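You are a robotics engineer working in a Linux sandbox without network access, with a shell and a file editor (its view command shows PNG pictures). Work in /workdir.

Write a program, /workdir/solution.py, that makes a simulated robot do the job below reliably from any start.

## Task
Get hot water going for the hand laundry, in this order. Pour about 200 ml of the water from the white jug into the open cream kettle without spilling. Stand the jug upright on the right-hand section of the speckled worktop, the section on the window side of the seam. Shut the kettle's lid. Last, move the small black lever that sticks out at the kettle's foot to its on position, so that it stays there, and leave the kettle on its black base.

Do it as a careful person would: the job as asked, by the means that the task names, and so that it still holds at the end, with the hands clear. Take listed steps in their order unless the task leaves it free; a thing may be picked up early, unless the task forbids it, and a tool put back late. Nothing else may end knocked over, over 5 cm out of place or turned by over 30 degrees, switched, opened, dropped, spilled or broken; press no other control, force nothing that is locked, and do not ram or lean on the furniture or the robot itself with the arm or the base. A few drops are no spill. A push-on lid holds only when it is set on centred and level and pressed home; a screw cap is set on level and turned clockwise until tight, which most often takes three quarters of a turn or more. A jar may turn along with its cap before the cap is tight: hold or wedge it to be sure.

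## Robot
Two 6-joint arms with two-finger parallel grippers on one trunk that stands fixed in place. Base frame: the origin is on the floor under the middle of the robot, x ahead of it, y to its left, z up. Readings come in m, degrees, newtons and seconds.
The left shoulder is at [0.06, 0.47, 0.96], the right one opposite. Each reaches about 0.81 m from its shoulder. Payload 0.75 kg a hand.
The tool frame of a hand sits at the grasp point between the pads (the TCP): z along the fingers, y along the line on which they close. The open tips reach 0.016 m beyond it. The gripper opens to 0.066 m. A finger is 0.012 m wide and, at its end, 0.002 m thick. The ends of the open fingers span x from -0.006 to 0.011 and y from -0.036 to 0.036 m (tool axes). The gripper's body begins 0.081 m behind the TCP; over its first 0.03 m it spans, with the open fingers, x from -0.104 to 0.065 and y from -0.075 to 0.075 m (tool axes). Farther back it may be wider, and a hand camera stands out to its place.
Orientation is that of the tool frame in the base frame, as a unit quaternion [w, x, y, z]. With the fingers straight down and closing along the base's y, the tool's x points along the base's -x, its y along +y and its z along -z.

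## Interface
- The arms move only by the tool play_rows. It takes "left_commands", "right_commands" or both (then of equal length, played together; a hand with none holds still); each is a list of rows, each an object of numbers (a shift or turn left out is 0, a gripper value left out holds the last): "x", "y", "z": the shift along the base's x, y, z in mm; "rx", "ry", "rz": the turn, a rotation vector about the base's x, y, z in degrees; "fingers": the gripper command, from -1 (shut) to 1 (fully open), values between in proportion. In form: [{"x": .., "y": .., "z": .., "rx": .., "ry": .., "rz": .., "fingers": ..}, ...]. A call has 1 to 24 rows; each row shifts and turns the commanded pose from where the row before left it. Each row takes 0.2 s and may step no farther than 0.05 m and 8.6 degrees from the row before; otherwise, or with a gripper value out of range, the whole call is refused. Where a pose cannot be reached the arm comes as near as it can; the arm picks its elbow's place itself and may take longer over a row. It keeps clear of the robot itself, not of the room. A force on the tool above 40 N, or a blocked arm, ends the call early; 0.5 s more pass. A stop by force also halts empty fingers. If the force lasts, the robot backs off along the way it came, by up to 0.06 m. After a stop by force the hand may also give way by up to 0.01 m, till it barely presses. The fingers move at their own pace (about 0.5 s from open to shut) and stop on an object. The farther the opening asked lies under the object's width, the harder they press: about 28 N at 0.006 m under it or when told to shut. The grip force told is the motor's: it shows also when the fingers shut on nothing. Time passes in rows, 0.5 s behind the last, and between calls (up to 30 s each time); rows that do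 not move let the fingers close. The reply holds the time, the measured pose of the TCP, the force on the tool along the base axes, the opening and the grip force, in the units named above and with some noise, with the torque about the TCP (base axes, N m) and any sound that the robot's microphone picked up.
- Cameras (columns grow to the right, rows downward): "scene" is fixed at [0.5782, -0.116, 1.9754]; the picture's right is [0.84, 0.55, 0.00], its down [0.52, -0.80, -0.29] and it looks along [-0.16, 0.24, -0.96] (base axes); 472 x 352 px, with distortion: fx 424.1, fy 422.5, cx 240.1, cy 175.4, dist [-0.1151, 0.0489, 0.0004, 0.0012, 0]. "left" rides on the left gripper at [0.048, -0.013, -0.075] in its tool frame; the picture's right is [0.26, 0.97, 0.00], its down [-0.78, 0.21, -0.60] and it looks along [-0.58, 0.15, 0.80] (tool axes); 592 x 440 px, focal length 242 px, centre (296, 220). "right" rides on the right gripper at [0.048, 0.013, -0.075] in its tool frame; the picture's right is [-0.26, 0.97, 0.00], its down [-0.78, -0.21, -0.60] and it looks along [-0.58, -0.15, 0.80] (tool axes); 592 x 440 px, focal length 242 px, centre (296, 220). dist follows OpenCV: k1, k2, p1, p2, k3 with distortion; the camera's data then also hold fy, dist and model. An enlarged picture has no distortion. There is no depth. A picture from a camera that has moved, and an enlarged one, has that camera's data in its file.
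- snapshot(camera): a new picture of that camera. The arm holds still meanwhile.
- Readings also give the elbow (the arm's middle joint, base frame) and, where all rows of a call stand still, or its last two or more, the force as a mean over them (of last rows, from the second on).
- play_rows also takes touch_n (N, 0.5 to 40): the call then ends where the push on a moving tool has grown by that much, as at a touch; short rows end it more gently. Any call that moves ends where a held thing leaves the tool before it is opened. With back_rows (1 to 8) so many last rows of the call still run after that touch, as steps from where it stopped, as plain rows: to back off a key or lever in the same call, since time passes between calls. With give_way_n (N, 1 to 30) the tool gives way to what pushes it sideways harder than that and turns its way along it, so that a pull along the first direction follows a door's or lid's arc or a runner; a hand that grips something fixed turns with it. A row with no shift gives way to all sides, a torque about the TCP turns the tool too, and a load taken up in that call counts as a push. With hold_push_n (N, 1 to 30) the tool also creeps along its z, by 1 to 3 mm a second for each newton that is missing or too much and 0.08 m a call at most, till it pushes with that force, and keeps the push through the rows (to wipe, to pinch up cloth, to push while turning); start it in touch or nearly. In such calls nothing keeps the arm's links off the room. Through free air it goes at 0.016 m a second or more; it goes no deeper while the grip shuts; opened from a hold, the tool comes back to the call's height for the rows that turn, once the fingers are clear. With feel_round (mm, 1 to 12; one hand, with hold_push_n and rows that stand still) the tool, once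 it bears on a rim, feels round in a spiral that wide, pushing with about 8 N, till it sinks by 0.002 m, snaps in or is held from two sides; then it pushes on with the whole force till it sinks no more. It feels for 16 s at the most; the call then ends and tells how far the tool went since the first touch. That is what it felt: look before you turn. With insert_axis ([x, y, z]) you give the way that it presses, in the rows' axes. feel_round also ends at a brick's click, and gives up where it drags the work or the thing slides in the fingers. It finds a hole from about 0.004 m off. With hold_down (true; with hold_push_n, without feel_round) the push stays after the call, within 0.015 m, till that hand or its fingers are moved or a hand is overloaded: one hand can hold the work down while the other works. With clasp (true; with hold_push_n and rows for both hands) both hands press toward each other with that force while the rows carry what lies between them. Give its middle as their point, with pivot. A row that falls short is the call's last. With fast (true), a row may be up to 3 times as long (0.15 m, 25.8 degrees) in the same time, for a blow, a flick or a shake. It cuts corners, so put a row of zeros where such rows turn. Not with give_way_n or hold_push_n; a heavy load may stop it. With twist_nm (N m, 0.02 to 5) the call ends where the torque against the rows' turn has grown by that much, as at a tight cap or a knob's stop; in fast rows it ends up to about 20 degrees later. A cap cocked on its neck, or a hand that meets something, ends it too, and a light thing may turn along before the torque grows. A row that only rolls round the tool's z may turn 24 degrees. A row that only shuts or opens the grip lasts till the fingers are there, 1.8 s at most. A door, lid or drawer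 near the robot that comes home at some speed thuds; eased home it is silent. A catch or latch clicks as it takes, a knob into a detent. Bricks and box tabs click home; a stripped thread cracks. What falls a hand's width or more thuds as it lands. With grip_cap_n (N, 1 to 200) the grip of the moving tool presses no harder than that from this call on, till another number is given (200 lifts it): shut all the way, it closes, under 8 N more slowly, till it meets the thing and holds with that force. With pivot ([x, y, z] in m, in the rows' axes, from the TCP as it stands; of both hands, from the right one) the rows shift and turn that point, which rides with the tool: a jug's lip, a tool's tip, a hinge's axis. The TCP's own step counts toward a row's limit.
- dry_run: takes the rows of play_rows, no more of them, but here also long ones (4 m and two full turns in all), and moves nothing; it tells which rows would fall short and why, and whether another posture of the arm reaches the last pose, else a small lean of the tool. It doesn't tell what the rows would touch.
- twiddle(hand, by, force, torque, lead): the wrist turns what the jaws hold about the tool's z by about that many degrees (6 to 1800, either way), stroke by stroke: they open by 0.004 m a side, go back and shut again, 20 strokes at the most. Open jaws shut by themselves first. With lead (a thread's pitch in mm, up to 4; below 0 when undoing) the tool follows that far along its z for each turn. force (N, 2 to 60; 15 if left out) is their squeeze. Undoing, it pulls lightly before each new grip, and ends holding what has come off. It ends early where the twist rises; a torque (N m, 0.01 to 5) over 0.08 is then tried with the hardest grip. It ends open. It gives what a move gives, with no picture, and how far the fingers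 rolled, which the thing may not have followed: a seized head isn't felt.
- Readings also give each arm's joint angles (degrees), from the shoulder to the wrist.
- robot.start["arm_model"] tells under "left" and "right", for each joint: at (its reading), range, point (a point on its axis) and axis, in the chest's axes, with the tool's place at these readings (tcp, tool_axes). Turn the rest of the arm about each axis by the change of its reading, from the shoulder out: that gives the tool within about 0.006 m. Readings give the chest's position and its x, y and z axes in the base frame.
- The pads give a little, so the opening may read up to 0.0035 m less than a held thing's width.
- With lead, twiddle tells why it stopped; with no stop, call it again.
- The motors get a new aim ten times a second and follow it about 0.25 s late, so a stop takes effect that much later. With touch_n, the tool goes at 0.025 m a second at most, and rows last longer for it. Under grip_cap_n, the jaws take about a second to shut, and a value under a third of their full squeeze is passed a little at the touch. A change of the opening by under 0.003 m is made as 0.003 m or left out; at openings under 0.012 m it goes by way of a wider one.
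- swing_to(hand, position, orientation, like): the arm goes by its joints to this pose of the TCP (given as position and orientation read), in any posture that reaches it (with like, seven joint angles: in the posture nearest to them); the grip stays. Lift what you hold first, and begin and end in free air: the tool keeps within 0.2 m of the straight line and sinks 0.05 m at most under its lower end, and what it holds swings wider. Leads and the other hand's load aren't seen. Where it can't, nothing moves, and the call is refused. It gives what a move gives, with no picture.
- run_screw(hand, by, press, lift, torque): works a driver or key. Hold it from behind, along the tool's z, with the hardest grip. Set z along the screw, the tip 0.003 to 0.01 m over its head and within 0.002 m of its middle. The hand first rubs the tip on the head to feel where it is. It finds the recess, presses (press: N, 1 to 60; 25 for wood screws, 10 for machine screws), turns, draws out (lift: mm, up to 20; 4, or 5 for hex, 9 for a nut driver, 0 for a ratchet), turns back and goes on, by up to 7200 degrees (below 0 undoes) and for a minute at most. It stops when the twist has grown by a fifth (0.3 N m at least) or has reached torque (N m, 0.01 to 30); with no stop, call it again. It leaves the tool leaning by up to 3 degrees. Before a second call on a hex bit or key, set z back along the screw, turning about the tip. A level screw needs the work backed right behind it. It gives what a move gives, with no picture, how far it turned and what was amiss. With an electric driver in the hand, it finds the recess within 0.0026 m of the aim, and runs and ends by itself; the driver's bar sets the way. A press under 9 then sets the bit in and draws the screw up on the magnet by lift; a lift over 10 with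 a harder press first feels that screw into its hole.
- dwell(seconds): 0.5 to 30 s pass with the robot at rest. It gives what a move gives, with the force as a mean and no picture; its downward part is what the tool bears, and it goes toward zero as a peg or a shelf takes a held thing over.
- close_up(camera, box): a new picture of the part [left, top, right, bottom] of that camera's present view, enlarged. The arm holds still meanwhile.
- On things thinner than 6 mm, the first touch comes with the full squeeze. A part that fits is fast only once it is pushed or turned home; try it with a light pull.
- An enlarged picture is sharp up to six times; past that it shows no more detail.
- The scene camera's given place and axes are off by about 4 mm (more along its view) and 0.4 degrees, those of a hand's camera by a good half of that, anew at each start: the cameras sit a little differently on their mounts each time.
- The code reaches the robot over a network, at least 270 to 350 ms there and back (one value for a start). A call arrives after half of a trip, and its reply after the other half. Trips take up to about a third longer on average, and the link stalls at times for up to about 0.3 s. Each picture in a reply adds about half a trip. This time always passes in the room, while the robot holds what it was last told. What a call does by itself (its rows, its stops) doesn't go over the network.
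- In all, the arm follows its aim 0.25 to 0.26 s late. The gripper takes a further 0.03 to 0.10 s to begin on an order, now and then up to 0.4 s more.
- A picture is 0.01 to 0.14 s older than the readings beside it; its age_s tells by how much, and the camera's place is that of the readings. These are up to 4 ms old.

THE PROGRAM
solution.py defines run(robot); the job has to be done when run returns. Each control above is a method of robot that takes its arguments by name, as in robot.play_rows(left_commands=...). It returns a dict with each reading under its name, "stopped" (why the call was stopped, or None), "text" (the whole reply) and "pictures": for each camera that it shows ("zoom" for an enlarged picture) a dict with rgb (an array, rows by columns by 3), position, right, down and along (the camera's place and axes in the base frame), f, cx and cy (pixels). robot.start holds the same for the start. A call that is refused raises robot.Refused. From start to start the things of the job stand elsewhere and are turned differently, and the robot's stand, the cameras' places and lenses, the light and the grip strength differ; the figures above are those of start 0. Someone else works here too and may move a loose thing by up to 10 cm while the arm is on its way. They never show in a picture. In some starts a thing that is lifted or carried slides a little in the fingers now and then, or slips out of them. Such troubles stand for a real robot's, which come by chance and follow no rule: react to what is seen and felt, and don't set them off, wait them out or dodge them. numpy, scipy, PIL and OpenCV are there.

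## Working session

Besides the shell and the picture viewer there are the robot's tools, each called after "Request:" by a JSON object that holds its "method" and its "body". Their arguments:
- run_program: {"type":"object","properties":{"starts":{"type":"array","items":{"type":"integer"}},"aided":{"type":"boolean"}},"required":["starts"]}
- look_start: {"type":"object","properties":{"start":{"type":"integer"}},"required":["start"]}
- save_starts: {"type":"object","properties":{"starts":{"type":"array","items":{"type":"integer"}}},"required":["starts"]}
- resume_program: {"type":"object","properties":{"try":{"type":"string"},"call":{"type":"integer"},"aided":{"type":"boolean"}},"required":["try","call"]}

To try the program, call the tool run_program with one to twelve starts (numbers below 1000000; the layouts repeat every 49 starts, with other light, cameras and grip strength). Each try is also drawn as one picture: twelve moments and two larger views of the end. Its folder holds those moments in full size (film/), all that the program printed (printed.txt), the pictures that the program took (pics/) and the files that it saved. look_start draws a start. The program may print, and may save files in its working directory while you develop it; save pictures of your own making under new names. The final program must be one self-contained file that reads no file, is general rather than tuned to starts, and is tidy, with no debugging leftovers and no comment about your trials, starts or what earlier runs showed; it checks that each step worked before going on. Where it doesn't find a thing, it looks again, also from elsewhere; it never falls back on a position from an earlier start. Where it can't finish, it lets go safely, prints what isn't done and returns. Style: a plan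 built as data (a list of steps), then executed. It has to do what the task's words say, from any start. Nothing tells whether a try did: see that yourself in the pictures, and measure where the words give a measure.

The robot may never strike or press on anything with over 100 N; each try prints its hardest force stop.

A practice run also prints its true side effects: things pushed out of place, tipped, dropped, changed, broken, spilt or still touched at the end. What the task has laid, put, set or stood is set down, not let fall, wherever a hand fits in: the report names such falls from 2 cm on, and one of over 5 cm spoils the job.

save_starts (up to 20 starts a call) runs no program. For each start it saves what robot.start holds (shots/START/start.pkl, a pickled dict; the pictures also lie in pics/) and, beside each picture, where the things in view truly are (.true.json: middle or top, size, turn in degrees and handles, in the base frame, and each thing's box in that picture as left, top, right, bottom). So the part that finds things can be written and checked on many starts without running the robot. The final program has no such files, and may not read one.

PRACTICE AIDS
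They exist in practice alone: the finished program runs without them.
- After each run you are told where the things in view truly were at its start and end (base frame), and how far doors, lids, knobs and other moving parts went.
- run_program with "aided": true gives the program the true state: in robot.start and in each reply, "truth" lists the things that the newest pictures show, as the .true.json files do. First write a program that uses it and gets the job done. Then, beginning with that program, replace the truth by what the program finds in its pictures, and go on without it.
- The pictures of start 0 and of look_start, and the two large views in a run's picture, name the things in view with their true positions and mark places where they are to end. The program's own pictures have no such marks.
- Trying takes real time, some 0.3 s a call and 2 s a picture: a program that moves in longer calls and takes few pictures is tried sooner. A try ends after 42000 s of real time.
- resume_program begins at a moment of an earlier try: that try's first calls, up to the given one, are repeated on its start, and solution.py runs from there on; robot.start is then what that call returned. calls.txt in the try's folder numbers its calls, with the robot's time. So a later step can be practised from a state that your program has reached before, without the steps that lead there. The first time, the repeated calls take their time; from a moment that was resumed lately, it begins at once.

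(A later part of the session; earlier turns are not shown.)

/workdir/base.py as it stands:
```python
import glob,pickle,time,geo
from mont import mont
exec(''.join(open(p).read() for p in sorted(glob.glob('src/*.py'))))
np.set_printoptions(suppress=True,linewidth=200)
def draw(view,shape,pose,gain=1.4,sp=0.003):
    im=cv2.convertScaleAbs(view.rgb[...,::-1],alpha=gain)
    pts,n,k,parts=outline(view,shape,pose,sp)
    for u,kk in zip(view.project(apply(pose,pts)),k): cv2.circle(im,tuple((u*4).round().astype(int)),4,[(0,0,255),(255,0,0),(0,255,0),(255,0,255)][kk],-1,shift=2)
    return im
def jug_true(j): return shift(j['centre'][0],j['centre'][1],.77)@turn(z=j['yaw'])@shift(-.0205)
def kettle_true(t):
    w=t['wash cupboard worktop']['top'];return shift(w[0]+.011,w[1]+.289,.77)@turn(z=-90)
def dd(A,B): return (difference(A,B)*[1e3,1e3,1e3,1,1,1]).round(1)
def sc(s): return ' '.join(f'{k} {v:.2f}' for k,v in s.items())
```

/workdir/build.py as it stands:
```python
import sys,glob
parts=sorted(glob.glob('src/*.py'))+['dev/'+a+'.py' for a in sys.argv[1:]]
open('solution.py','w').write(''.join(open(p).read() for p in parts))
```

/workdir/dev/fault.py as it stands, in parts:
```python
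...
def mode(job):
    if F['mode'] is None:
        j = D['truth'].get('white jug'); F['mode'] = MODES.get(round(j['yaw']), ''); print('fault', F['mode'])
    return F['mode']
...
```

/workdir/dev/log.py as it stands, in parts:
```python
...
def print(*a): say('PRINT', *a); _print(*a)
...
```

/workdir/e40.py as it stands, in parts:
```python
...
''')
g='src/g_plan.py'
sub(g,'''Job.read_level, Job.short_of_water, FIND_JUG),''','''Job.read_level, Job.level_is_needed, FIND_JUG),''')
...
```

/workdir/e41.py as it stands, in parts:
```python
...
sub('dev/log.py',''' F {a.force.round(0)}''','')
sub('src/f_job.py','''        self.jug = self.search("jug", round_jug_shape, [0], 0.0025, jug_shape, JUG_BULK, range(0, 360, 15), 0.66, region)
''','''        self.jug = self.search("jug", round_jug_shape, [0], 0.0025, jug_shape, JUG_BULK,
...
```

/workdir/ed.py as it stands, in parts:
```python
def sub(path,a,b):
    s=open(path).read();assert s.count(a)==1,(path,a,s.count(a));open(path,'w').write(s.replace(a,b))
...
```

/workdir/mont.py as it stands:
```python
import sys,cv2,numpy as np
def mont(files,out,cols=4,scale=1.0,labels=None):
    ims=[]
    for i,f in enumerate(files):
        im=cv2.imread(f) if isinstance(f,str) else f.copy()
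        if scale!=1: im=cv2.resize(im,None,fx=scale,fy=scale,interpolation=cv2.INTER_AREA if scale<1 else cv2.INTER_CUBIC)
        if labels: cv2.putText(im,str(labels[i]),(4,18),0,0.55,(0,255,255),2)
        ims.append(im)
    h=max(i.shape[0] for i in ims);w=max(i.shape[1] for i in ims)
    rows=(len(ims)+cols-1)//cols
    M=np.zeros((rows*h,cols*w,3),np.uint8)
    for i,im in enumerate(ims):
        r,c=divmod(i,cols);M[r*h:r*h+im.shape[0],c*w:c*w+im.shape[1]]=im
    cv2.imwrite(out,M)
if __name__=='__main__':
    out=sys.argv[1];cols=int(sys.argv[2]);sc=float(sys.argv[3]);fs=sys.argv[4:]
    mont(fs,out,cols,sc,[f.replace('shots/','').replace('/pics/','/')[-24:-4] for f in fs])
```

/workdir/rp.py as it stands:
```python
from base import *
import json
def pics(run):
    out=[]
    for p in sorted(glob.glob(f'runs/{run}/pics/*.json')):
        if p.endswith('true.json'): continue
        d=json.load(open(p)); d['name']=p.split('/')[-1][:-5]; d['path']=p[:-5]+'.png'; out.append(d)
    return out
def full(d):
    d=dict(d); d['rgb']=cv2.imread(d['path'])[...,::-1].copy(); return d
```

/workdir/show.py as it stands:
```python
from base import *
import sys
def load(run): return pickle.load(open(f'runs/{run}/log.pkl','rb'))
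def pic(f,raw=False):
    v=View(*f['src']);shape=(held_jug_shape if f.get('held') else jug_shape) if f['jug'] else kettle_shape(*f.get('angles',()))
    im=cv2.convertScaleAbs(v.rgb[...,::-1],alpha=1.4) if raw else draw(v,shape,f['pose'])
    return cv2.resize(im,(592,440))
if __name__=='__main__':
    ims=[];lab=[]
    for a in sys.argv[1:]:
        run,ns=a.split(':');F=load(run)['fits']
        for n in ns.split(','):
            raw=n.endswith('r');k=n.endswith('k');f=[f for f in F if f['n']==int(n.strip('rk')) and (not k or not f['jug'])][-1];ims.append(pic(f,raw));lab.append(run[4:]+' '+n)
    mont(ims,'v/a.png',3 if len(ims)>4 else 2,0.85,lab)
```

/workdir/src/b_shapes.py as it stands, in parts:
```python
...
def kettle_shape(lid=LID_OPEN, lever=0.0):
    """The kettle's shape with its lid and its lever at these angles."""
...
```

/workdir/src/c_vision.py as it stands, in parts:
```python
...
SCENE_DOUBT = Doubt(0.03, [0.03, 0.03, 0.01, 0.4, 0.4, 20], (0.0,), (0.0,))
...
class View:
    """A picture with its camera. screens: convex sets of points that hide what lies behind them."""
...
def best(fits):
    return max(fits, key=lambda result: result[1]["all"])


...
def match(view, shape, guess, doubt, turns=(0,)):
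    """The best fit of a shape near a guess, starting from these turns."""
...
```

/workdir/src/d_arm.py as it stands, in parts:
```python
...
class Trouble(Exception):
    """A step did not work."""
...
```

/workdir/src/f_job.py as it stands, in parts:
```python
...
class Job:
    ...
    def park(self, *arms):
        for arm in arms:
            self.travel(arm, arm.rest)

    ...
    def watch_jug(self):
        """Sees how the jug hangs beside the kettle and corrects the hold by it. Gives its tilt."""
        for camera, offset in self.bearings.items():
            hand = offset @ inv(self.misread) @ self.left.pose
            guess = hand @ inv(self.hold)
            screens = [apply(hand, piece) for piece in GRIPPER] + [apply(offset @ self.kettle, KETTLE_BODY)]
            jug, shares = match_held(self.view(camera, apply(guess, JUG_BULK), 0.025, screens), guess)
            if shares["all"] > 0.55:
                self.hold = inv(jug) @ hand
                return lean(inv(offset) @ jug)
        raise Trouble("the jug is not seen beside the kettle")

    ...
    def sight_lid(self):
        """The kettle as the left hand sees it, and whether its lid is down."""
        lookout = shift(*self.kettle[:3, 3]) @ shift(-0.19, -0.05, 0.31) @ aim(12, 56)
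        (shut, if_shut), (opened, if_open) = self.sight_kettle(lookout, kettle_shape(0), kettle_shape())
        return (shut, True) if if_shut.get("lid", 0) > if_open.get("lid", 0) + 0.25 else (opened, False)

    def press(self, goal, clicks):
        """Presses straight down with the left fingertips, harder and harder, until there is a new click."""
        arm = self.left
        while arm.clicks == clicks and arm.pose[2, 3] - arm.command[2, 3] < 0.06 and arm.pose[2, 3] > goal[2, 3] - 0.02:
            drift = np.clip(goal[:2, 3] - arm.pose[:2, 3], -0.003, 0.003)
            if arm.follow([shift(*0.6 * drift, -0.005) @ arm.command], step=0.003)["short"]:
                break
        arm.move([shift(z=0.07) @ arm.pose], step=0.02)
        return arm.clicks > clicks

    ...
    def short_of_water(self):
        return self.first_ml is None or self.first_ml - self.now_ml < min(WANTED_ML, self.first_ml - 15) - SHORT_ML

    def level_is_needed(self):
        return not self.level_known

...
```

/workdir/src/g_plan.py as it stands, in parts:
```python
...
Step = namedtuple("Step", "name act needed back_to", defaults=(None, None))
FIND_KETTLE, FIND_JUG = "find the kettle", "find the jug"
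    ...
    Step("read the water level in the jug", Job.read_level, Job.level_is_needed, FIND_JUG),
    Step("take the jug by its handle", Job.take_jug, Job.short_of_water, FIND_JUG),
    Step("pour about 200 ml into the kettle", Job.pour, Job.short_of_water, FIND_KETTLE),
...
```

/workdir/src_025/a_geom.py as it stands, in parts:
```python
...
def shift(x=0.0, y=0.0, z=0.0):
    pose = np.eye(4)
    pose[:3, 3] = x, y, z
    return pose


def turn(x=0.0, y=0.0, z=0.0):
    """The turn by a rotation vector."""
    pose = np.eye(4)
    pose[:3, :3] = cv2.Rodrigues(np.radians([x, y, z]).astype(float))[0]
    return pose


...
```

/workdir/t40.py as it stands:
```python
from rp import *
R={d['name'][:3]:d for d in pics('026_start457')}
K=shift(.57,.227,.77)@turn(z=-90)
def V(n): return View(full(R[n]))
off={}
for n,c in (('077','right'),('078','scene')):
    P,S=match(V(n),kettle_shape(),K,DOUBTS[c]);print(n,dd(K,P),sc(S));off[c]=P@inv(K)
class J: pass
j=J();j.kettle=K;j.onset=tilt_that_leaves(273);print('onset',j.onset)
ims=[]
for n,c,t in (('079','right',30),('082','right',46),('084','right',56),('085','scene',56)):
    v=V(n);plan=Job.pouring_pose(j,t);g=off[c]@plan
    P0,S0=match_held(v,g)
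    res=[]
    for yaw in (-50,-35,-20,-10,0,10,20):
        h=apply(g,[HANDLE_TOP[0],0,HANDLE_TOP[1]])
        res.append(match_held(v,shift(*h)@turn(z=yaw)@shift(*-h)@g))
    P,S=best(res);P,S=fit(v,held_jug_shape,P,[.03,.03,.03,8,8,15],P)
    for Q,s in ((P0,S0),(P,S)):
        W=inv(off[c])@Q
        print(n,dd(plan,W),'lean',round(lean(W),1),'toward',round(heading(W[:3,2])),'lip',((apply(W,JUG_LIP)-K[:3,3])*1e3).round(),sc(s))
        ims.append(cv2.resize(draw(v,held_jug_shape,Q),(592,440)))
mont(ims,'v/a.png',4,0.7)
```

```bash
cd /workdir && python t40.py; cat > t48.py <<'EOF'
from rp import *
import sys
for run in ['026_start457','026_start52','026_start153','026_start559','026_start610']:
    K=None
    for d in pics(run):
        if d['position'][2]<1.7 or 'zoom' not in d['name']: continue
        v=View(full(d))
        if K is None:
            K=best([match(v,kettle_shape(),shift(x,y,.77)@turn(z=-90),SCENE_DOUBT) for x in (.52,.57) for y in (.227,.277)])[0];f0=d['f'];c0=d['cx']
        if abs(d['f']/f0-1)>.1 or abs(d['cx']-c0)>40: continue
        print(run,d['name'],' | '.join(sc(match(v,s,K,SCENE_DOUBT)[1]) for s in (kettle_shape(),kettle_shape(0))))
EOF
python t48.py
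```

```text
077 [-0.2 -3.3 -7.7  2.3  2.  -1.5] all 0.59 base 0.63 body 0.96 gauge 1.00 handle 0.41 lever 0.80 lid 0.29 mouth 0.21
078 [ 0.1  5.4 -4.8  0.1 -0.  -0.1] all 0.84 base 0.83 body 0.92 handle 0.82 lever 0.86 lid 0.73 mouth 0.84
onset 63.11741779522022
079 [-3.2 21.6 -4.5  7.8 -1.7 -3.6] lean 35.6 toward -63 lip [-59.  60. 267.] all 0.85 body 0.90 handle 0.59 mouth 0.93
079 [-3.1 21.7 -4.5  6.7 -0.3 -6.5] lean 35.4 toward -63 lip [-62.  58. 267.] all 0.77 body 0.89 handle 0.38 mouth 0.85
082 [ 35.9  37.5   1.9   7.1 -10.3 -13. ] lean 47.6 toward -75 lip [-30.  46. 261.] all 0.77 body 0.84 handle 0.40 mouth 0.89
082 [ 36.5  38.    2.    3.8  -3.7 -21.1] lean 47.7 toward -76 lip [-44.  41. 259.] all 0.73 body 0.80 handle 0.34 mouth 0.88
084 [  4.4 -22.2 -18.   -4.4   4.4   9.2] lean 56.2 toward -37 lip [  5.  20. 224.] all 0.48 body 0.51 handle 0.42
084 [ 52.9  47.1  -0.3   3.2  -6.3 -29.6] lean 56.5 toward -84 lip [-43.  35. 241.] all 0.74 body 0.79 handle 0.33 mouth 0.88
085 [ 11.7  43.5 -16.4  11.3   1.   -9.7] lean 65.9 toward -63 lip [-29.  49. 199.] all 0.43 body 0.34 handle 0.00 mouth 0.53
085 [ 51.   52.9 -12.5   6.6  -9.4 -26.2] lean 58.3 toward -83 lip [-36.  41. 225.] all 0.77 body 0.63 handle 1.00 mouth 0.88
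026_start457 003_zoom all 0.84 base 0.80 body 0.91 handle 0.82 lever 0.84 lid 0.76 mouth 0.88 | all 0.66 base 0.63 body 0.71 handle 0.79 lever 0.84 lid 0.58 mouth 0.45
026_start457 078_zoom all 0.84 base 0.83 body 0.92 handle 0.82 lever 0.86 lid 0.73 mouth 0.84 | all 0.65 base 0.62 body 0.68 handle 0.77 lever 0.86 lid 0.65 mouth 0.40
026_start457 110_zoom all 0.69 base 0.70 body 0.94 handle 0.71 lever 0.84 lid 0.08 mouth 0.77 | all 0.79 base 0.62 body 0.96 handle 0.72 lever 0.84 lid 0.81 mouth 0.79
026_start457 145_zoom all 0.69 base 0.69 body 0.95 handle 0.71 lever 0.82 lid 0.07 mouth 0.75 | all 0.77 base 0.60 body 0.93 handle 0.72 lever 0.80 lid 0.81 mouth 0.77
026_start457 152_zoom all 0.63 base 0.79 body 0.83 handle 0.80 lever 0.84 lid 0.05 mouth 0.35 | all 0.73 base 0.59 body 0.93 handle 0.71 lever 0.80 lid 0.54 mouth 0.63
026_start52 004_zoom all 0.89 base 0.97 body 1.00 handle 0.72 lever 0.97 lid 0.81 mouth 0.89 | all 0.81 base 0.98 body 0.96 handle 0.74 lever 0.97 lid 0.40 mouth 0.48
026_start52 089_zoom all 0.88 base 0.98 body 0.97 handle 0.71 lever 0.97 lid 0.80 mouth 0.89 | all 0.80 base 0.98 body 0.92 handle 0.72 lever 0.97 lid 0.37 mouth 0.51
026_start52 097_zoom all 0.86 base 0.98 body 0.99 handle 0.74 lever 0.94 lid 0.82 mouth 0.64 | all 0.76 base 0.98 body 0.96 handle 0.73 lever 0.97 lid 0.17 mouth 0.29
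026_start153 004_zoom all 0.79 base 0.51 body 0.91 handle 0.84 lever 0.91 lid 0.82 mouth 0.86 | all 0.64 base 0.51 body 0.79 handle 0.80 lever 0.93 lid 0.41 mouth 0.31
026_start153 086_zoom all 0.79 base 0.55 body 0.91 handle 0.82 lever 0.91 lid 0.79 mouth 0.86 | all 0.64 base 0.53 body 0.82 handle 0.75 lever 0.89 lid 0.39 mouth 0.29
026_start153 094_zoom all 0.75 base 0.51 body 0.91 handle 0.77 lever 0.93 lid 0.82 mouth 0.64 | all 0.65 base 0.53 body 0.81 handle 0.85 lever 0.96 lid 0.37 mouth 0.24
026_start559 004_zoom all 0.46 base 0.34 body 0.33 handle 0.52 lever 0.91 lid 0.58 mouth 0.46 | all 0.39 base 0.33 body 0.31 handle 0.55 lever 0.89 lid 0.26 mouth 0.24
026_start559 083_zoom all 0.47 base 0.34 body 0.34 handle 0.55 lever 0.93 lid 0.57 mouth 0.46 | all 0.40 base 0.33 body 0.31 handle 0.52 lever 0.89 lid 0.40 mouth 0.29
026_start559 091_zoom all 0.44 base 0.35 body 0.34 handle 0.53 lever 0.93 lid 0.57 mouth 0.27 | all 0.36 base 0.34 body 0.32 handle 0.49 lever 0.91 lid 0.00 mouth 0.16
026_start610 004_zoom all 0.82 base 0.63 body 0.96 handle 0.78 lever 0.89 lid 0.86 mouth 0.88 | all 0.68 base 0.64 body 0.81 handle 0.76 lever 0.89 lid 0.49 mouth 0.39
026_start610 077_zoom all 0.84 base 0.69 body 0.95 handle 0.86 lever 0.91 lid 0.88 mouth 0.85 | all 0.70 base 0.69 body 0.80 handle 0.83 lever 0.87 lid 0.54 mouth 0.37
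026_start610 085_zoom all 0.80 base 0.68 body 0.94 handle 0.85 lever 0.87 lid 0.84 mouth 0.65 | all 0.67 base 0.67 body 0.79 handle 0.80 lever 0.89 lid 0.46 mouth 0.28
```

```bash
cd /workdir && cat > e45.py <<'EOF'
from ed import *
f='src/f_job.py'
sub(f,'''        for camera, offset in self.bearings.items():
''','''        for camera, offset in 2 * list(self.bearings.items()):
''')
sub(f,'''            if shares["all"] > 0.55:
                self.hold''','''            if shares["all"] > 0.72:
                self.hold''')
sub(f,'''    def press(self, goal, clicks):
''','''    def check_open(self):
        if self.sight_lid()[1]:
            raise Trouble("its lid is down")
        self.park(self.left)

    def press(self, goal, clicks):
''')
sub(f,'''    def level_is_needed(self):
''','''    def pours_again(self):
        return self.hang is not None and self.short_of_water()

    def level_is_needed(self):
''')
g='src/g_plan.py'
sub(g,'''    Step("take the jug by its handle"''','''    Step("see that the kettle is still open", Job.check_open, Job.pours_again, FIND_KETTLE),
    Step("take the jug by its handle"''')
EOF
python e45.py; sed -i 's/^MODES = .*/MODES = {116: "pour5", 27: "pour1", 170: "blind kettle", 166: "blind jug", 143: "blind right", 129: "blind kettle"}/' dev/fault.py; cat >> dev/fault.py <<'EOF'
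_sight = Job.sight
def sight(s, camera, shape, *a, **k):
    r = _sight(s, camera, shape, *a, **k)
    if camera == 'scene' and mode(s) == ('blind jug' if shape is jug_shape else 'blind kettle'): return None
    if camera == 'right' and shape is not jug_shape and mode(s) == 'blind right': return None
    return r
Job.sight = sight
EOF
python build.py log fault; P=runs/026_start559/pics; python mont.py v/a.png 3 1 $P/000_scene.png $P/004_zoom.png $P/091_zoom.png
```

```text
(no output)
```

View /workdir/v/a.png

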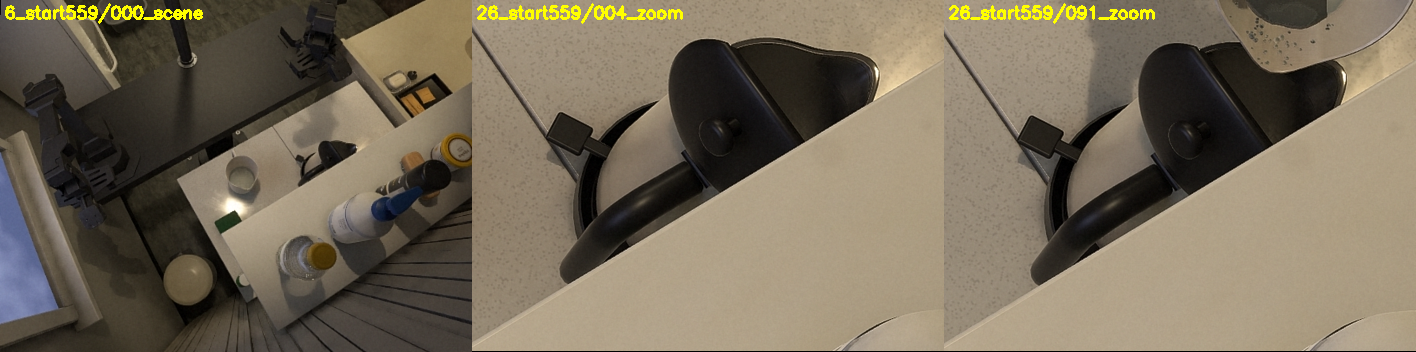

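Request:
{"method": "run_program", "body": {"starts": [559,305,153,52,35,36], "aided": true}}

```text
start 559: the program ran to its end; ended at 349 s after 138 calls; force stops 0; side effects: none; picture: runs/028_start559/film.png
truly, at the start (base frame, m): white jug middle [0.359, -0.066, 0.843], turned 170.0 degrees; kettle middle [0.52, 0.196, 0.884], turned -90.0 degrees; wash cupboard worktop top [0.509, -0.062, 0.77], turned -90.0 degrees; kettle lid middle [0.521, 0.174, 1.042], turned to 81.8 degrees (shut 0.0, open 82.0); kettle switch middle [0.423, 0.172, 0.808], turned to 0.0 degrees (shut 0.0, open 14.0); body butter jar middle [0.69, 0.23, 1.395], turned -90.0 degrees
truly, at the end (base frame, m): white jug middle [0.43, -0.013, 0.843], turned 93.0 degrees; kettle middle [0.52, 0.196, 0.884], turned -90.0 degrees; wash cupboard worktop top [0.509, -0.062, 0.77], turned -90.0 degrees; kettle lid middle [0.521, 0.224, 0.985], turned to -0.0 degrees (shut 0.0, open 82.0); kettle switch middle [0.424, 0.173, 0.799], turned to 14.0 degrees (shut 0.0, open 14.0); spray bottle trigger middle [0.677, 0.474, 0.995], turned to -0.0 degrees (shut 0.0, open 20.0); bar of soap middle [0.348, 0.745, 0.824], turned -90.0 degrees; soap dish middle [0.348, 0.745, 0.812], turned -90.0 degrees; lid middle [0.7, 0.56, 0.971], turned -90.0 degrees
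truly, parts that move: kettle lid turns from 0 (shut) to 82 (open) degrees: 81.8 at the start, -0 to 81.8 on the way, -0 at the end; kettle switch turns from 0 (shut) to 14 (open) degrees: 0 at the start, 0 to 14 on the way, 14 at the end; spray bottle trigger turns from 0 (shut) to 20 (open) degrees: -0 at the start, -0 to -0 on the way, -0 at the end; shower gel bottle flip lid turns from 0 (shut) to 150 (open) degrees: -0 at the start, -0 to -0 on the way, -0 at the end; shampoo bottle flip lid turns from 0 (shut) to 150 (open) degrees: -0 at the start, -0 to -0 on the way, -0 at the end; top drawer unit drawer slides from 0 (shut) to 415 (open) mm: 0 at the start, 0 to 0 on the way, 0 at the end
fault blind kettle
Done: 205 ml poured, jug stood down, lid shut, kettle on.
ml 296 91

start 305: the program ran to its end; ended at 330 s after 138 calls; force stops 0; side effects: none; picture: runs/028_start305/film.png
truly, at the start (base frame, m): white jug middle [0.369, 0.033, 0.843], turned 129.0 degrees; kettle middle [0.57, 0.196, 0.884], turned -90.0 degrees; wash cupboard worktop top [0.559, -0.062, 0.77], turned -90.0 degrees; kettle lid middle [0.571, 0.174, 1.042], turned to 81.8 degrees (shut 0.0, open 82.0); kettle switch middle [0.473, 0.172, 0.808], turned to 0.0 degrees (shut 0.0, open 14.0)
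truly, at the end (base frame, m): white jug middle [0.412, -0.042, 0.843], turned 95.0 degrees; kettle middle [0.57, 0.196, 0.884], turned -90.0 degrees; wash cupboard worktop top [0.559, -0.062, 0.77], turned -90.0 degrees; kettle lid middle [0.571, 0.224, 0.985], turned to -0.0 degrees (shut 0.0, open 82.0); kettle switch middle [0.474, 0.173, 0.799], turned to 14.0 degrees (shut 0.0, open 14.0)
truly, parts that move: kettle lid turns from 0 (shut) to 82 (open) degrees: 81.8 at the start, -0 to 81.8 on the way, -0 at the end; kettle switch turns from 0 (shut) to 14 (open) degrees: 0 at the start, 0 to 14 on the way, 14 at the end; wash cupboard drawer slides from 0 (shut) to 415 (open) mm: 0 at the start, 0 to 0 on the way, 0 at the end; shampoo bottle flip lid turns from 0 (shut) to 150 (open) degrees: -0 at the start, -0 to -0 on the way, -0 at the end; shower gel bottle flip lid turns from 0 (shut) to 150 (open) degrees: -0 at the start, -0 to -0 on the way, -0 at the end; spray bottle trigger turns from 0 (shut) to 20 (open) degrees: -0 at the start, -0 to -0 on the way, -0 at the end; top drawer unit drawer slides from 0 (shut) to 415 (open) mm: 0 at the start, 0 to 0 on the way, 0 at the end; second drawer unit drawer slides from 0 (shut) to 415 (open) mm: 0 at the start, 0 to 0 on the way, 0 at the end
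fault blind kettle
Done: 208 ml poured, jug stood down, lid shut, kettle on.
ml 293 85

start 153: the program ran to its end; ended at 408 s after 164 calls; force stops 0; side effects: none; picture: runs/028_start153/film.png
truly, at the start (base frame, m): white jug middle [0.337, -0.04, 0.843], turned 166.0 degrees; kettle middle [0.52, 0.246, 0.884], turned -90.0 degrees; wash cupboard worktop top [0.509, -0.012, 0.77], turned -90.0 degrees; kettle lid middle [0.521, 0.224, 1.042], turned to 81.8 degrees (shut 0.0, open 82.0); kettle switch middle [0.423, 0.222, 0.808], turned to 0.0 degrees (shut 0.0, open 14.0)
truly, at the end (base frame, m): white jug middle [0.421, 0.01, 0.843], turned 99.0 degrees; kettle middle [0.52, 0.246, 0.884], turned -90.0 degrees; wash cupboard worktop top [0.509, -0.012, 0.77], turned -90.0 degrees; kettle lid middle [0.521, 0.274, 0.985], turned to -0.0 degrees (shut 0.0, open 82.0); kettle switch middle [0.425, 0.222, 0.799], turned to 14.0 degrees (shut 0.0, open 14.0); spray bottle trigger middle [0.677, 0.524, 0.995], turned to -0.0 degrees (shut 0.0, open 20.0)
truly, parts that move: kettle lid turns from 0 (shut) to 82 (open) degrees: 81.8 at the start, -0 to 81.8 on the way, -0 at the end; kettle switch turns from 0 (shut) to 14 (open) degrees: 0 at the start, 0 to 14 on the way, 14 at the end; spray bottle trigger turns from 0 (shut) to 20 (open) degrees: -0 at the start, -0 to -0 on the way, -0 at the end; shower gel bottle flip lid turns from 0 (shut) to 150 (open) degrees: -0 at the start, -0 to -0 on the way, -0 at the end; shampoo bottle flip lid turns from 0 (shut) to 150 (open) degrees: -0 at the start, -0 to -0 on the way, -0 at the end; wash cupboard drawer slides from 0 (shut) to 415 (open) mm: 0 at the start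, 0 to 0 on the way, 0 at the end; top drawer unit drawer slides from 0 (shut) to 415 (open) mm: 0 at the start, 0 to 0 on the way, 0 at the end
fault blind jug
Done: 202 ml poured, jug stood down, lid shut, kettle on.
ml 285 83

start 52: the program ran to its end; ended at 334 s after 150 calls; force stops 0; side effects: none; picture: runs/028_start52/film.png
truly, at the start (base frame, m): white jug middle [0.453, -0.024, 0.843], turned 143.0 degrees; kettle middle [0.57, 0.196, 0.884], turned -90.0 degrees; wash cupboard worktop top [0.559, -0.062, 0.77], turned -90.0 degrees; kettle lid middle [0.571, 0.174, 1.042], turned to 81.8 degrees (shut 0.0, open 82.0); kettle switch middle [0.473, 0.172, 0.808], turned to 0.0 degrees (shut 0.0, open 14.0)
truly, at the end (base frame, m): white jug middle [0.43, -0.033, 0.843], turned 98.0 degrees; kettle middle [0.57, 0.196, 0.884], turned -90.0 degrees; wash cupboard worktop top [0.559, -0.062, 0.77], turned -90.0 degrees; kettle lid middle [0.571, 0.224, 0.985], turned to -0.0 degrees (shut 0.0, open 82.0); kettle switch middle [0.475, 0.173, 0.799], turned to 14.0 degrees (shut 0.0, open 14.0); bar of soap middle [0.398, 0.745, 0.824], turned -90.0 degrees
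truly, parts that move: kettle lid turns from 0 (shut) to 82 (open) degrees: 81.8 at the start, -0 to 81.8 on the way, -0 at the end; kettle switch turns from 0 (shut) to 14 (open) degrees: 0 at the start, 0 to 14 on the way, 14 at the end; wash cupboard drawer slides from 0 (shut) to 415 (open) mm: 0 at the start, 0 to 0 on the way, 0 at the end; shampoo bottle flip lid turns from 0 (shut) to 150 (open) degrees: -0 at the start, -0 to -0 on the way, -0 at the end; shower gel bottle flip lid turns from 0 (shut) to 150 (open) degrees: -0 at the start, -0 to -0 on the way, -0 at the end; spray bottle trigger turns from 0 (shut) to 20 (open) degrees: -0 at the start, -0 to -0 on the way, -0 at the end; top drawer unit drawer slides from 0 (shut) to 415 (open) mm: 0 at the start, 0 to 0 on the way, 0 at the end; second drawer unit drawer slides from 0 (shut) to 415 (open) mm: 0 at the start, 0 to 0 on the way, 0 at the end
fault blind right
Done: 213 ml poured, jug stood down, lid shut, kettle on.
ml 259 46

start 35: the program ran to its end; ended at 438 s after 165 calls; force stops 0; side effects: none; picture: runs/028_start35/film.png
truly, at the start (base frame, m): white jug middle [0.403, -0.038, 0.843], turned 116.0 degrees; kettle middle [0.57, 0.196, 0.884], turned -90.0 degrees; wash cupboard worktop top [0.559, -0.062, 0.77], turned -90.0 degrees; kettle lid middle [0.571, 0.174, 1.042], turned to 81.8 degrees (shut 0.0, open 82.0); kettle switch middle [0.473, 0.172, 0.808], turned to 0.0 degrees (shut 0.0, open 14.0)
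truly, at the end (base frame, m): white jug middle [0.421, -0.04, 0.843], turned 97.0 degrees; kettle middle [0.57, 0.196, 0.884], turned -90.0 degrees; wash cupboard worktop top [0.559, -0.062, 0.77], turned -90.0 degrees; kettle lid middle [0.571, 0.224, 0.985], turned to -0.0 degrees (shut 0.0, open 82.0); kettle switch middle [0.474, 0.172, 0.799], turned to 14.0 degrees (shut 0.0, open 14.0); bar of soap middle [0.398, 0.745, 0.824], turned -90.0 degrees
truly, parts that move: kettle lid turns from 0 (shut) to 82 (open) degrees: 81.8 at the start, -0 to 81.8 on the way, -0 at the end; kettle switch turns from 0 (shut) to 14 (open) degrees: 0 at the start, 0 to 14 on the way, 14 at the end; wash cupboard drawer slides from 0 (shut) to 415 (open) mm: 0 at the start, 0 to 0 on the way, 0 at the end; shampoo bottle flip lid turns from 0 (shut) to 150 (open) degrees: -0 at the start, -0 to -0 on the way, -0 at the end; shower gel bottle flip lid turns from 0 (shut) to 150 (open) degrees: -0 at the start, -0 to -0 on the way, -0 at the end; spray bottle trigger turns from 0 (shut) to 20 (open) degrees: -0 at the start, -0 to -0 on the way, -0 at the end; top drawer unit drawer slides from 0 (shut) to 415 (open) mm: 0 at the start, 0 to 0 on the way, 0 at the end; second drawer unit drawer slides from 0 (shut) to 415 (open) mm: 0 at the start, 0 to 0 on the way, 0 at the end
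fault pour5
Could not pour about 200 ml into the kettle: injected
Done: 205 ml poured, jug stood down, lid shut, kettle on.
ml 292 87

start 36: the program ran to its end; ended at 466 s after 199 calls; force stops 0; side effects: none; picture: runs/028_start36/film.png
truly, at the start (base frame, m): white jug middle [0.401, -0.078, 0.843], turned 27.0 degrees; kettle middle [0.57, 0.196, 0.884], turned -90.0 degrees; wash cupboard worktop top [0.559, -0.062, 0.77], turned -90.0 degrees; kettle lid middle [0.571, 0.174, 1.042], turned to 81.8 degrees (shut 0.0, open 82.0); kettle switch middle [0.473, 0.172, 0.808], turned to 0.0 degrees (shut 0.0, open 14.0)
truly, at the end (base frame, m): white jug middle [0.441, -0.039, 0.843], turned 105.0 degrees; kettle middle [0.57, 0.196, 0.884], turned -90.0 degrees; wash cupboard worktop top [0.559, -0.062, 0.77], turned -90.0 degrees; kettle lid middle [0.571, 0.224, 0.985], turned to -0.0 degrees (shut 0.0, open 82.0); kettle switch middle [0.475, 0.172, 0.799], turned to 14.0 degrees (shut 0.0, open 14.0); bar of soap middle [0.398, 0.745, 0.824], turned -90.0 degrees
truly, parts that move: kettle lid turns from 0 (shut) to 82 (open) degrees: 81.8 at the start, -0 to 81.8 on the way, -0 at the end; kettle switch turns from 0 (shut) to 14 (open) degrees: 0 at the start, 0 to 14 on the way, 14 at the end; wash cupboard drawer slides from 0 (shut) to 415 (open) mm: 0 at the start, 0 to 0 on the way, 0 at the end; shampoo bottle flip lid turns from 0 (shut) to 150 (open) degrees: -0 at the start, -0 to -0 on the way, -0 at the end; shower gel bottle flip lid turns from 0 (shut) to 150 (open) degrees: -0 at the start, -0 to -0 on the way, -0 at the end; spray bottle trigger turns from 0 (shut) to 20 (open) degrees: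 -0 at the start, -0 to -0 on the way, -0 at the end; top drawer unit drawer slides from 0 (shut) to 415 (open) mm: 0 at the start, 0 to 0 on the way, 0 at the end; second drawer unit drawer slides from 0 (shut) to 415 (open) mm: 0 at the start, 0 to 0 on the way, 0 at the end
fault pour1
Could not pour about 200 ml into the kettle: injected
Done: 208 ml poured, jug stood down, lid shut, kettle on.
ml 279 71
```

```bash
cd /workdir; cp -r src src_028; python gauge.py 028_start559 028_start305 028_start153 028_start52 028_start35 028_start36; for r in 559 305 153 52; do echo == $r; grep -h "found\|match held\| watch \|level" runs/028_start$r/dev.txt | grep -v "^[0-9]*  *\. " | cut -c1-125; done
```

```text
028_start559 [(38.1, 645), (39.5, 528)]
028_start305 [(34.4, 650), (33.9, 653)]
028_start153 [(33.8, 649), (34.3, 644)]
028_start52 [(34.3, 652), (34.2, 653)]
028_start35 [(34.7, 632), (34.0, 635)]
028_start36 [(34.2, 649), (34.2, 652)]
== 559
13 found kettle [0.519 0.193 0.77 ] -92 true False
16 found jug [ 0.381 -0.066  0.77 ] 169 true [ 2.3  3.2 -0.5  0.   0.  -1.3]
44 found jug [ 0.44  -0.051  0.77 ] 96 true [ 3.   3.5 -0.5  0.   0.  -0.3]
46   level 42.2 296
49   level 42.2 296
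52 found jug [ 0.44  -0.051  0.77 ] 96 true [ 3.   3.5 -0.5  0.   0.  -0.4]
73   match held [14.4 -8.3  1.1  6.7 -1.5 -3.2] all 0.95 body 0.94 handle 0.77 mouth 1.00
73 watch 35.6 est [0.4   0.321 1.032] 129 35.6 true ([0.398, 0.354, 1.03], 127.0, 35, [0.922, 1.137]) l p [ 390.  364. 1094.]
75   match held [-3.1 -0.4  1.7  0.3  0.5  0.2] all 0.94 body 0.97 handle 0.75 mouth 0.97
75 watch 45.7 est [0.417 0.311 1.047] 131 45.7 true ([0.414, 0.344, 1.045], 129.0, 46, [0.935, 1.155]) l p [ 419.  347. 1109.
77   match held [-1.4 -1.5  3.1 -0.1  0.3  0.4] all 0.87 body 0.96 handle 0.54 mouth 0.86
77 watch 56.0 est [0.428 0.298 1.05 ] 130 56.0 true ([0.426, 0.332, 1.048], 128.0, 56, [0.939, 1.157]) l p [ 440.  325. 1110.
80   match held [ 0.3 -0.1  0.2 -0.  -0.  -0. ] all 0.88 body 0.94 handle 0.63 mouth 0.87
80 watch 55.9 est [0.429 0.298 1.05 ] 130 55.9 true ([0.426, 0.332, 1.048], 128.0, 56, [0.939, 1.157]) l p [ 440.  325. 1110.
84   match held [-2.8 -5.   4.9 -0.3  0.1  0.8] all 0.87 body 0.99 handle 0.37 mouth 0.88
84 watch 73.1 est [0.441 0.279 1.068] 132 73.1 true ([0.438, 0.314, 1.066], 130.0, 73, [0.966, 1.165]) l p [ 467.  292. 1119.
86   match held [ 0.1  0.1  0.3  0.  -0.  -0.1] all 0.85 body 0.98 handle 0.38 mouth 0.83
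86 watch 73.1 est [0.441 0.279 1.068] 132 73.1 true ([0.438, 0.314, 1.066], 130.0, 73, [0.967, 1.165]) l p [ 467.  292. 1119.
88   match held [  8.5   3.4 -10.2   1.8  -2.5  -2. ] all 0.94 body 0.93 handle 0.81 mouth 1.00
88 watch 35.4 est [0.407 0.329 1.027] 129 35.4 true ([0.405, 0.362, 1.025], 124.0, 35, [0.919, 1.131]) l p [ 402.  375. 1089.
108 found jug [ 0.434 -0.03   0.77 ] 92 true [ 3.4  3.5 -0.5  0.   0.  -0.8]
110   level 16.0 92
113   level 15.8 90
== 305
8 found kettle [0.589 0.238 0.77 ] -91 true False
11 found jug [0.394 0.026 0.77 ] 129 true [12.2  8.9 -0.5  0.   0.  -0.4]
38 found jug [ 0.438 -0.054  0.77 ] 108 true [12.1  8.9 -0.5  0.   0.   0. ]
40   level 42.0 294
43   level 41.8 292
46 found jug [ 0.438 -0.054  0.77 ] 108 true [12.1  8.9 -0.5  0.   0.   0. ]
69   match held [14.3 24.4  6.3  4.6  1.8 -1. ] all 0.95 body 0.97 handle 0.69 mouth 1.00
69 watch 36.2 est [0.48  0.401 1.034] 128 36.2 true ([0.458, 0.39, 1.034], 124.0, 36, [0.925, 1.142]) l p [ 447.  404. 1105.]
71   match held [-1.5  1.2  0.4 -0.2 -0.4 -0.2] all 0.93 body 0.98 handle 0.56 mouth 0.95
71 watch 45.2 est [0.487 0.359 1.047] 130 45.2 true ([0.466, 0.348, 1.046], 126.0, 45, [0.936, 1.156]) l p [ 464.  351. 1118.
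73   match held [-0.8  0.6  0.8  0.1  0.1 -0. ] all 0.91 body 0.97 handle 0.52 mouth 0.94
73 watch 55.7 est [0.498 0.346 1.047] 130 55.7 true ([0.476, 0.335, 1.046], 126.0, 56, [0.937, 1.156]) l p [ 484.  328. 1116.
76   match held [-0.2 -0.7  0.6  0.  -0.  -0. ] all 0.92 body 0.98 handle 0.52 mouth 0.94
76 watch 55.8 est [0.497 0.345 1.048] 130 55.8 true ([0.477, 0.335, 1.046], 126.0, 56, [0.937, 1.156]) l p [ 484.  328. 1116.
80   match held [-2.2  0.9  0.3 -0.4 -0.1  0.5] all 0.91 body 0.97 handle 0.45 mouth 0.95
80 watch 72.9 est [0.513 0.328 1.063] 131 72.9 true ([0.492, 0.318, 1.062], 126.0, 73, [0.963, 1.162]) l p [ 514.  293. 1124.
82   match held [-0.1  0.3 -0.4 -0.  -0.  -0.1] all 0.91 body 0.98 handle 0.58 mouth 0.91
82 watch 73.7 est [0.514 0.328 1.064] 131 73.7 true ([0.493, 0.318, 1.063], 126.0, 74, [0.965, 1.162]) l p [ 515.  292. 1124.
84   match held [-0.  -0.1 -0.   0.1  0.1  0. ] all 0.93 body 0.98 handle 0.65 mouth 0.92
84 watch 73.8 est [0.514 0.328 1.064] 131 73.8 true ([0.493, 0.318, 1.063], 126.0, 74, [0.964, 1.162]) l p [ 515.  292. 1124.
86   match held [ 3.  -3.2  0.8  0.3 -0.3 -0.3] all 0.96 body 0.97 handle 0.73 mouth 1.00
86 watch 35.7 est [0.477 0.371 1.036] 129 35.7 true ([0.456, 0.361, 1.034], 125.0, 36, [0.927, 1.142]) l p [ 446.  375. 1106.
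106 found jug [ 0.426 -0.054  0.77 ] 95 true [11.8  8.7 -0.5  0.   0.  -0.2]
108   level 14.8 83
111   level 15.2 87
== 153
4 found kettle [0.517 0.283 0.77 ] -90 true False
10 found jug [ 0.362 -0.047  0.77 ] 166 true [ 5.5 -1.8 -0.5  0.   0.  -0.2]
50 found jug [ 0.436 -0.007  0.77 ] 108 true [ 6.5 -1.  -0.5  0.   0.  -1. ]
53   level 41.0 286
56   level 40.8 284
63 found jug [ 0.436 -0.008  0.77 ] 108 true [ 6.5 -1.3 -0.5  0.   0.  -1. ]
85   match held [-4.8 15.4  7.2  3.  -0.  -1.2] all 0.97 body 0.97 handle 0.78 mouth 1.00
85 watch 33.8 est [0.387 0.44  1.036] 129 33.8 true ([0.389, 0.436, 1.034], 124.0, 34, [0.928, 1.14]) l p [ 389.  449. 1112.]
87   match held [-0.4  1.3 -0.9  0.2 -0.3 -0.4] all 0.93 body 0.96 handle 0.65 mouth 0.96
87 watch 45.5 est [0.416 0.403 1.045] 130 45.5 true ([0.419, 0.399, 1.044], 125.0, 45, [0.935, 1.154]) l p [ 428.  400. 1122.
89   match held [ 0.7  1.  -0.4  0.1 -0.3 -0.4] all 0.94 body 0.98 handle 0.41 mouth 0.98
89 watch 55.8 est [0.427 0.392 1.046] 130 55.8 true ([0.429, 0.388, 1.045], 124.0, 56, [0.935, 1.154]) l p [ 447.  380. 1120.
92   match held [ 0.6  0.2  0.4  0.1 -0.  -0.1] all 0.93 body 0.99 handle 0.41 mouth 0.95
92 watch 55.8 est [0.427 0.392 1.046] 130 55.8 true ([0.429, 0.388, 1.045], 125.0, 56, [0.935, 1.154]) l p [ 447.  380. 1120.
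96   match held [ 0.2  2.6 -0.9 -0.1 -0.2 -0.3] all 0.90 body 0.99 handle 0.48 mouth 0.91
96 watch 73.9 est [0.445 0.373 1.066] 132 73.9 true ([0.446, 0.369, 1.064], 123.0, 74, [0.965, 1.164]) l p [ 478.  343. 1130.
98   match held [-0.   0.2  0.2  0.1  0.1 -0. ] all 0.91 body 1.00 handle 0.52 mouth 0.91
98 watch 74.0 est [0.445 0.373 1.066] 132 74.0 true ([0.446, 0.369, 1.065], 123.0, 74, [0.965, 1.164]) l p [ 478.  343. 1130.
100   match held [-2.4 -4.   3.9 -0.3  1.   0.7] all 0.97 body 0.98 handle 0.78 mouth 1.00
100 watch 35.5 est [0.405 0.413 1.044] 129 35.5 true ([0.406, 0.408, 1.042], 125.0, 35, [0.934, 1.151]) l p [ 410.  421. 1120
125 found jug [ 0.43  -0.012  0.77 ] 97 true [ 5.9 -1.8 -0.5  0.   0.  -1.8]
129   level 14.5 81
133   level 15.0 85
== 52
4 found kettle [0.564 0.22  0.77 ] -90 true False
6 found jug [ 0.464 -0.041  0.77 ] 143 true [-5.3 -5.1 -0.5  0.   0.  -0. ]
41 found jug [ 0.443 -0.071  0.77 ] 117 true [-5.  -5.4 -0.5  0.   0.  -0.5]
44   level 38.0 262
48   level 37.2 256
51 found jug [ 0.443 -0.071  0.77 ] 117 true [-5.  -5.5 -0.5  0.   0.  -0.4]
72   match held [-7.   0.8  4.2  2.1  1.9 -0. ] all 0.95 body 1.00 handle 0.74 mouth 0.97
72 watch 34.9 est [0.43  0.364 1.032] 129 34.9 true ([0.435, 0.369, 1.035], 129.0, 35, [0.929, 1.142]) l p [ 434.  372. 1113.
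74   match held [-1.9  1.   0.6  0.8  1.4  0.6] all 0.93 body 1.00 handle 0.94 mouth 0.90
74 watch 46.7 est [0.465 0.341 1.045] 130 46.7 true ([0.469, 0.346, 1.049], 130.0, 46, [0.941, 1.158]) l p [ 476.  336. 1126.
76   match held [-2.  -4.3  6.7  0.5  0.8  0.4] all 0.85 body 0.89 handle 0.86 mouth 0.82
76 watch 56.7 est [0.474 0.323 1.053] 130 56.7 true ([0.479, 0.332, 1.052], 131.0, 55, [0.943, 1.16]) l p [ 492.  313. 1127.]
79   match held [ 0.7  0.6 -1.6  0.  -0.1 -0.1] all 0.83 body 0.86 handle 0.85 mouth 0.81
79 watch 56.6 est [0.474 0.324 1.051] 130 56.6 true ([0.479, 0.332, 1.052], 130.0, 55, [0.943, 1.16]) l p [ 492.  313. 1127.]
83   match held [ 1.7  0.5 -0.  -1.2 -1.9 -2.4] all 0.89 body 0.87 handle 0.84 mouth 0.95
83 watch 73.8 est [0.49  0.306 1.069] 131 73.8 true ([0.496, 0.314, 1.069], 128.0, 74, [0.972, 1.167]) l p [ 525.  278. 1134.
85   match held [ 0.1  0.7 -1.6 -0.7 -0.5  0.1] all 0.87 body 0.84 handle 0.85 mouth 0.95
85 watch 75.5 est [0.49  0.308 1.066] 130 75.5 true ([0.496, 0.315, 1.067], 127.0, 76, [0.971, 1.163]) l p [ 528.  278. 1130.
87   match held [ 0.2  0.3 -0.1 -0.1 -0.1 -0.2] all 0.87 body 0.83 handle 0.89 mouth 0.95
87 watch 76.1 est [0.491 0.308 1.067] 130 76.1 true ([0.496, 0.314, 1.069], 126.0, 77, [0.974, 1.164]) l p [ 529.  277. 1131.
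89   match held [-0.5 -0.6  1.7  0.6  0.5 -0. ] all 0.88 body 0.84 handle 0.90 mouth 0.95
89 watch 76.9 est [0.49  0.307 1.068] 130 76.9 true ([0.496, 0.314, 1.069], 126.0, 77, [0.974, 1.164]) l p [ 529.  277. 1131.
91   match held [  8.5  11.4 -24.    0.4  -1.6  -1.1] all 0.93 body 1.00 handle 0.83 mouth 0.93
91 watch 35.0 est [0.457 0.368 1.012] 130 35.0 true ([0.455, 0.365, 1.034], 130.0, 36, [0.928, 1.141]) l p [ 458.  365. 1110.
116 found jug [ 0.428 -0.059  0.77 ] 98 true [-5.  -5.4 -0.5  0.   0.  -0.5]
118   level 9.8 46
121   level 9.8 46
```

```bash
cd /workdir && python build.py log; python -c "print([49*(20+i)+l for i,l in enumerate([1,2,5,8,10,13,15,17,19,21,23,25])])"
```

```text
[981, 1031, 1083, 1135, 1186, 1238, 1289, 1340, 1391, 1442, 1493, 1544]
```

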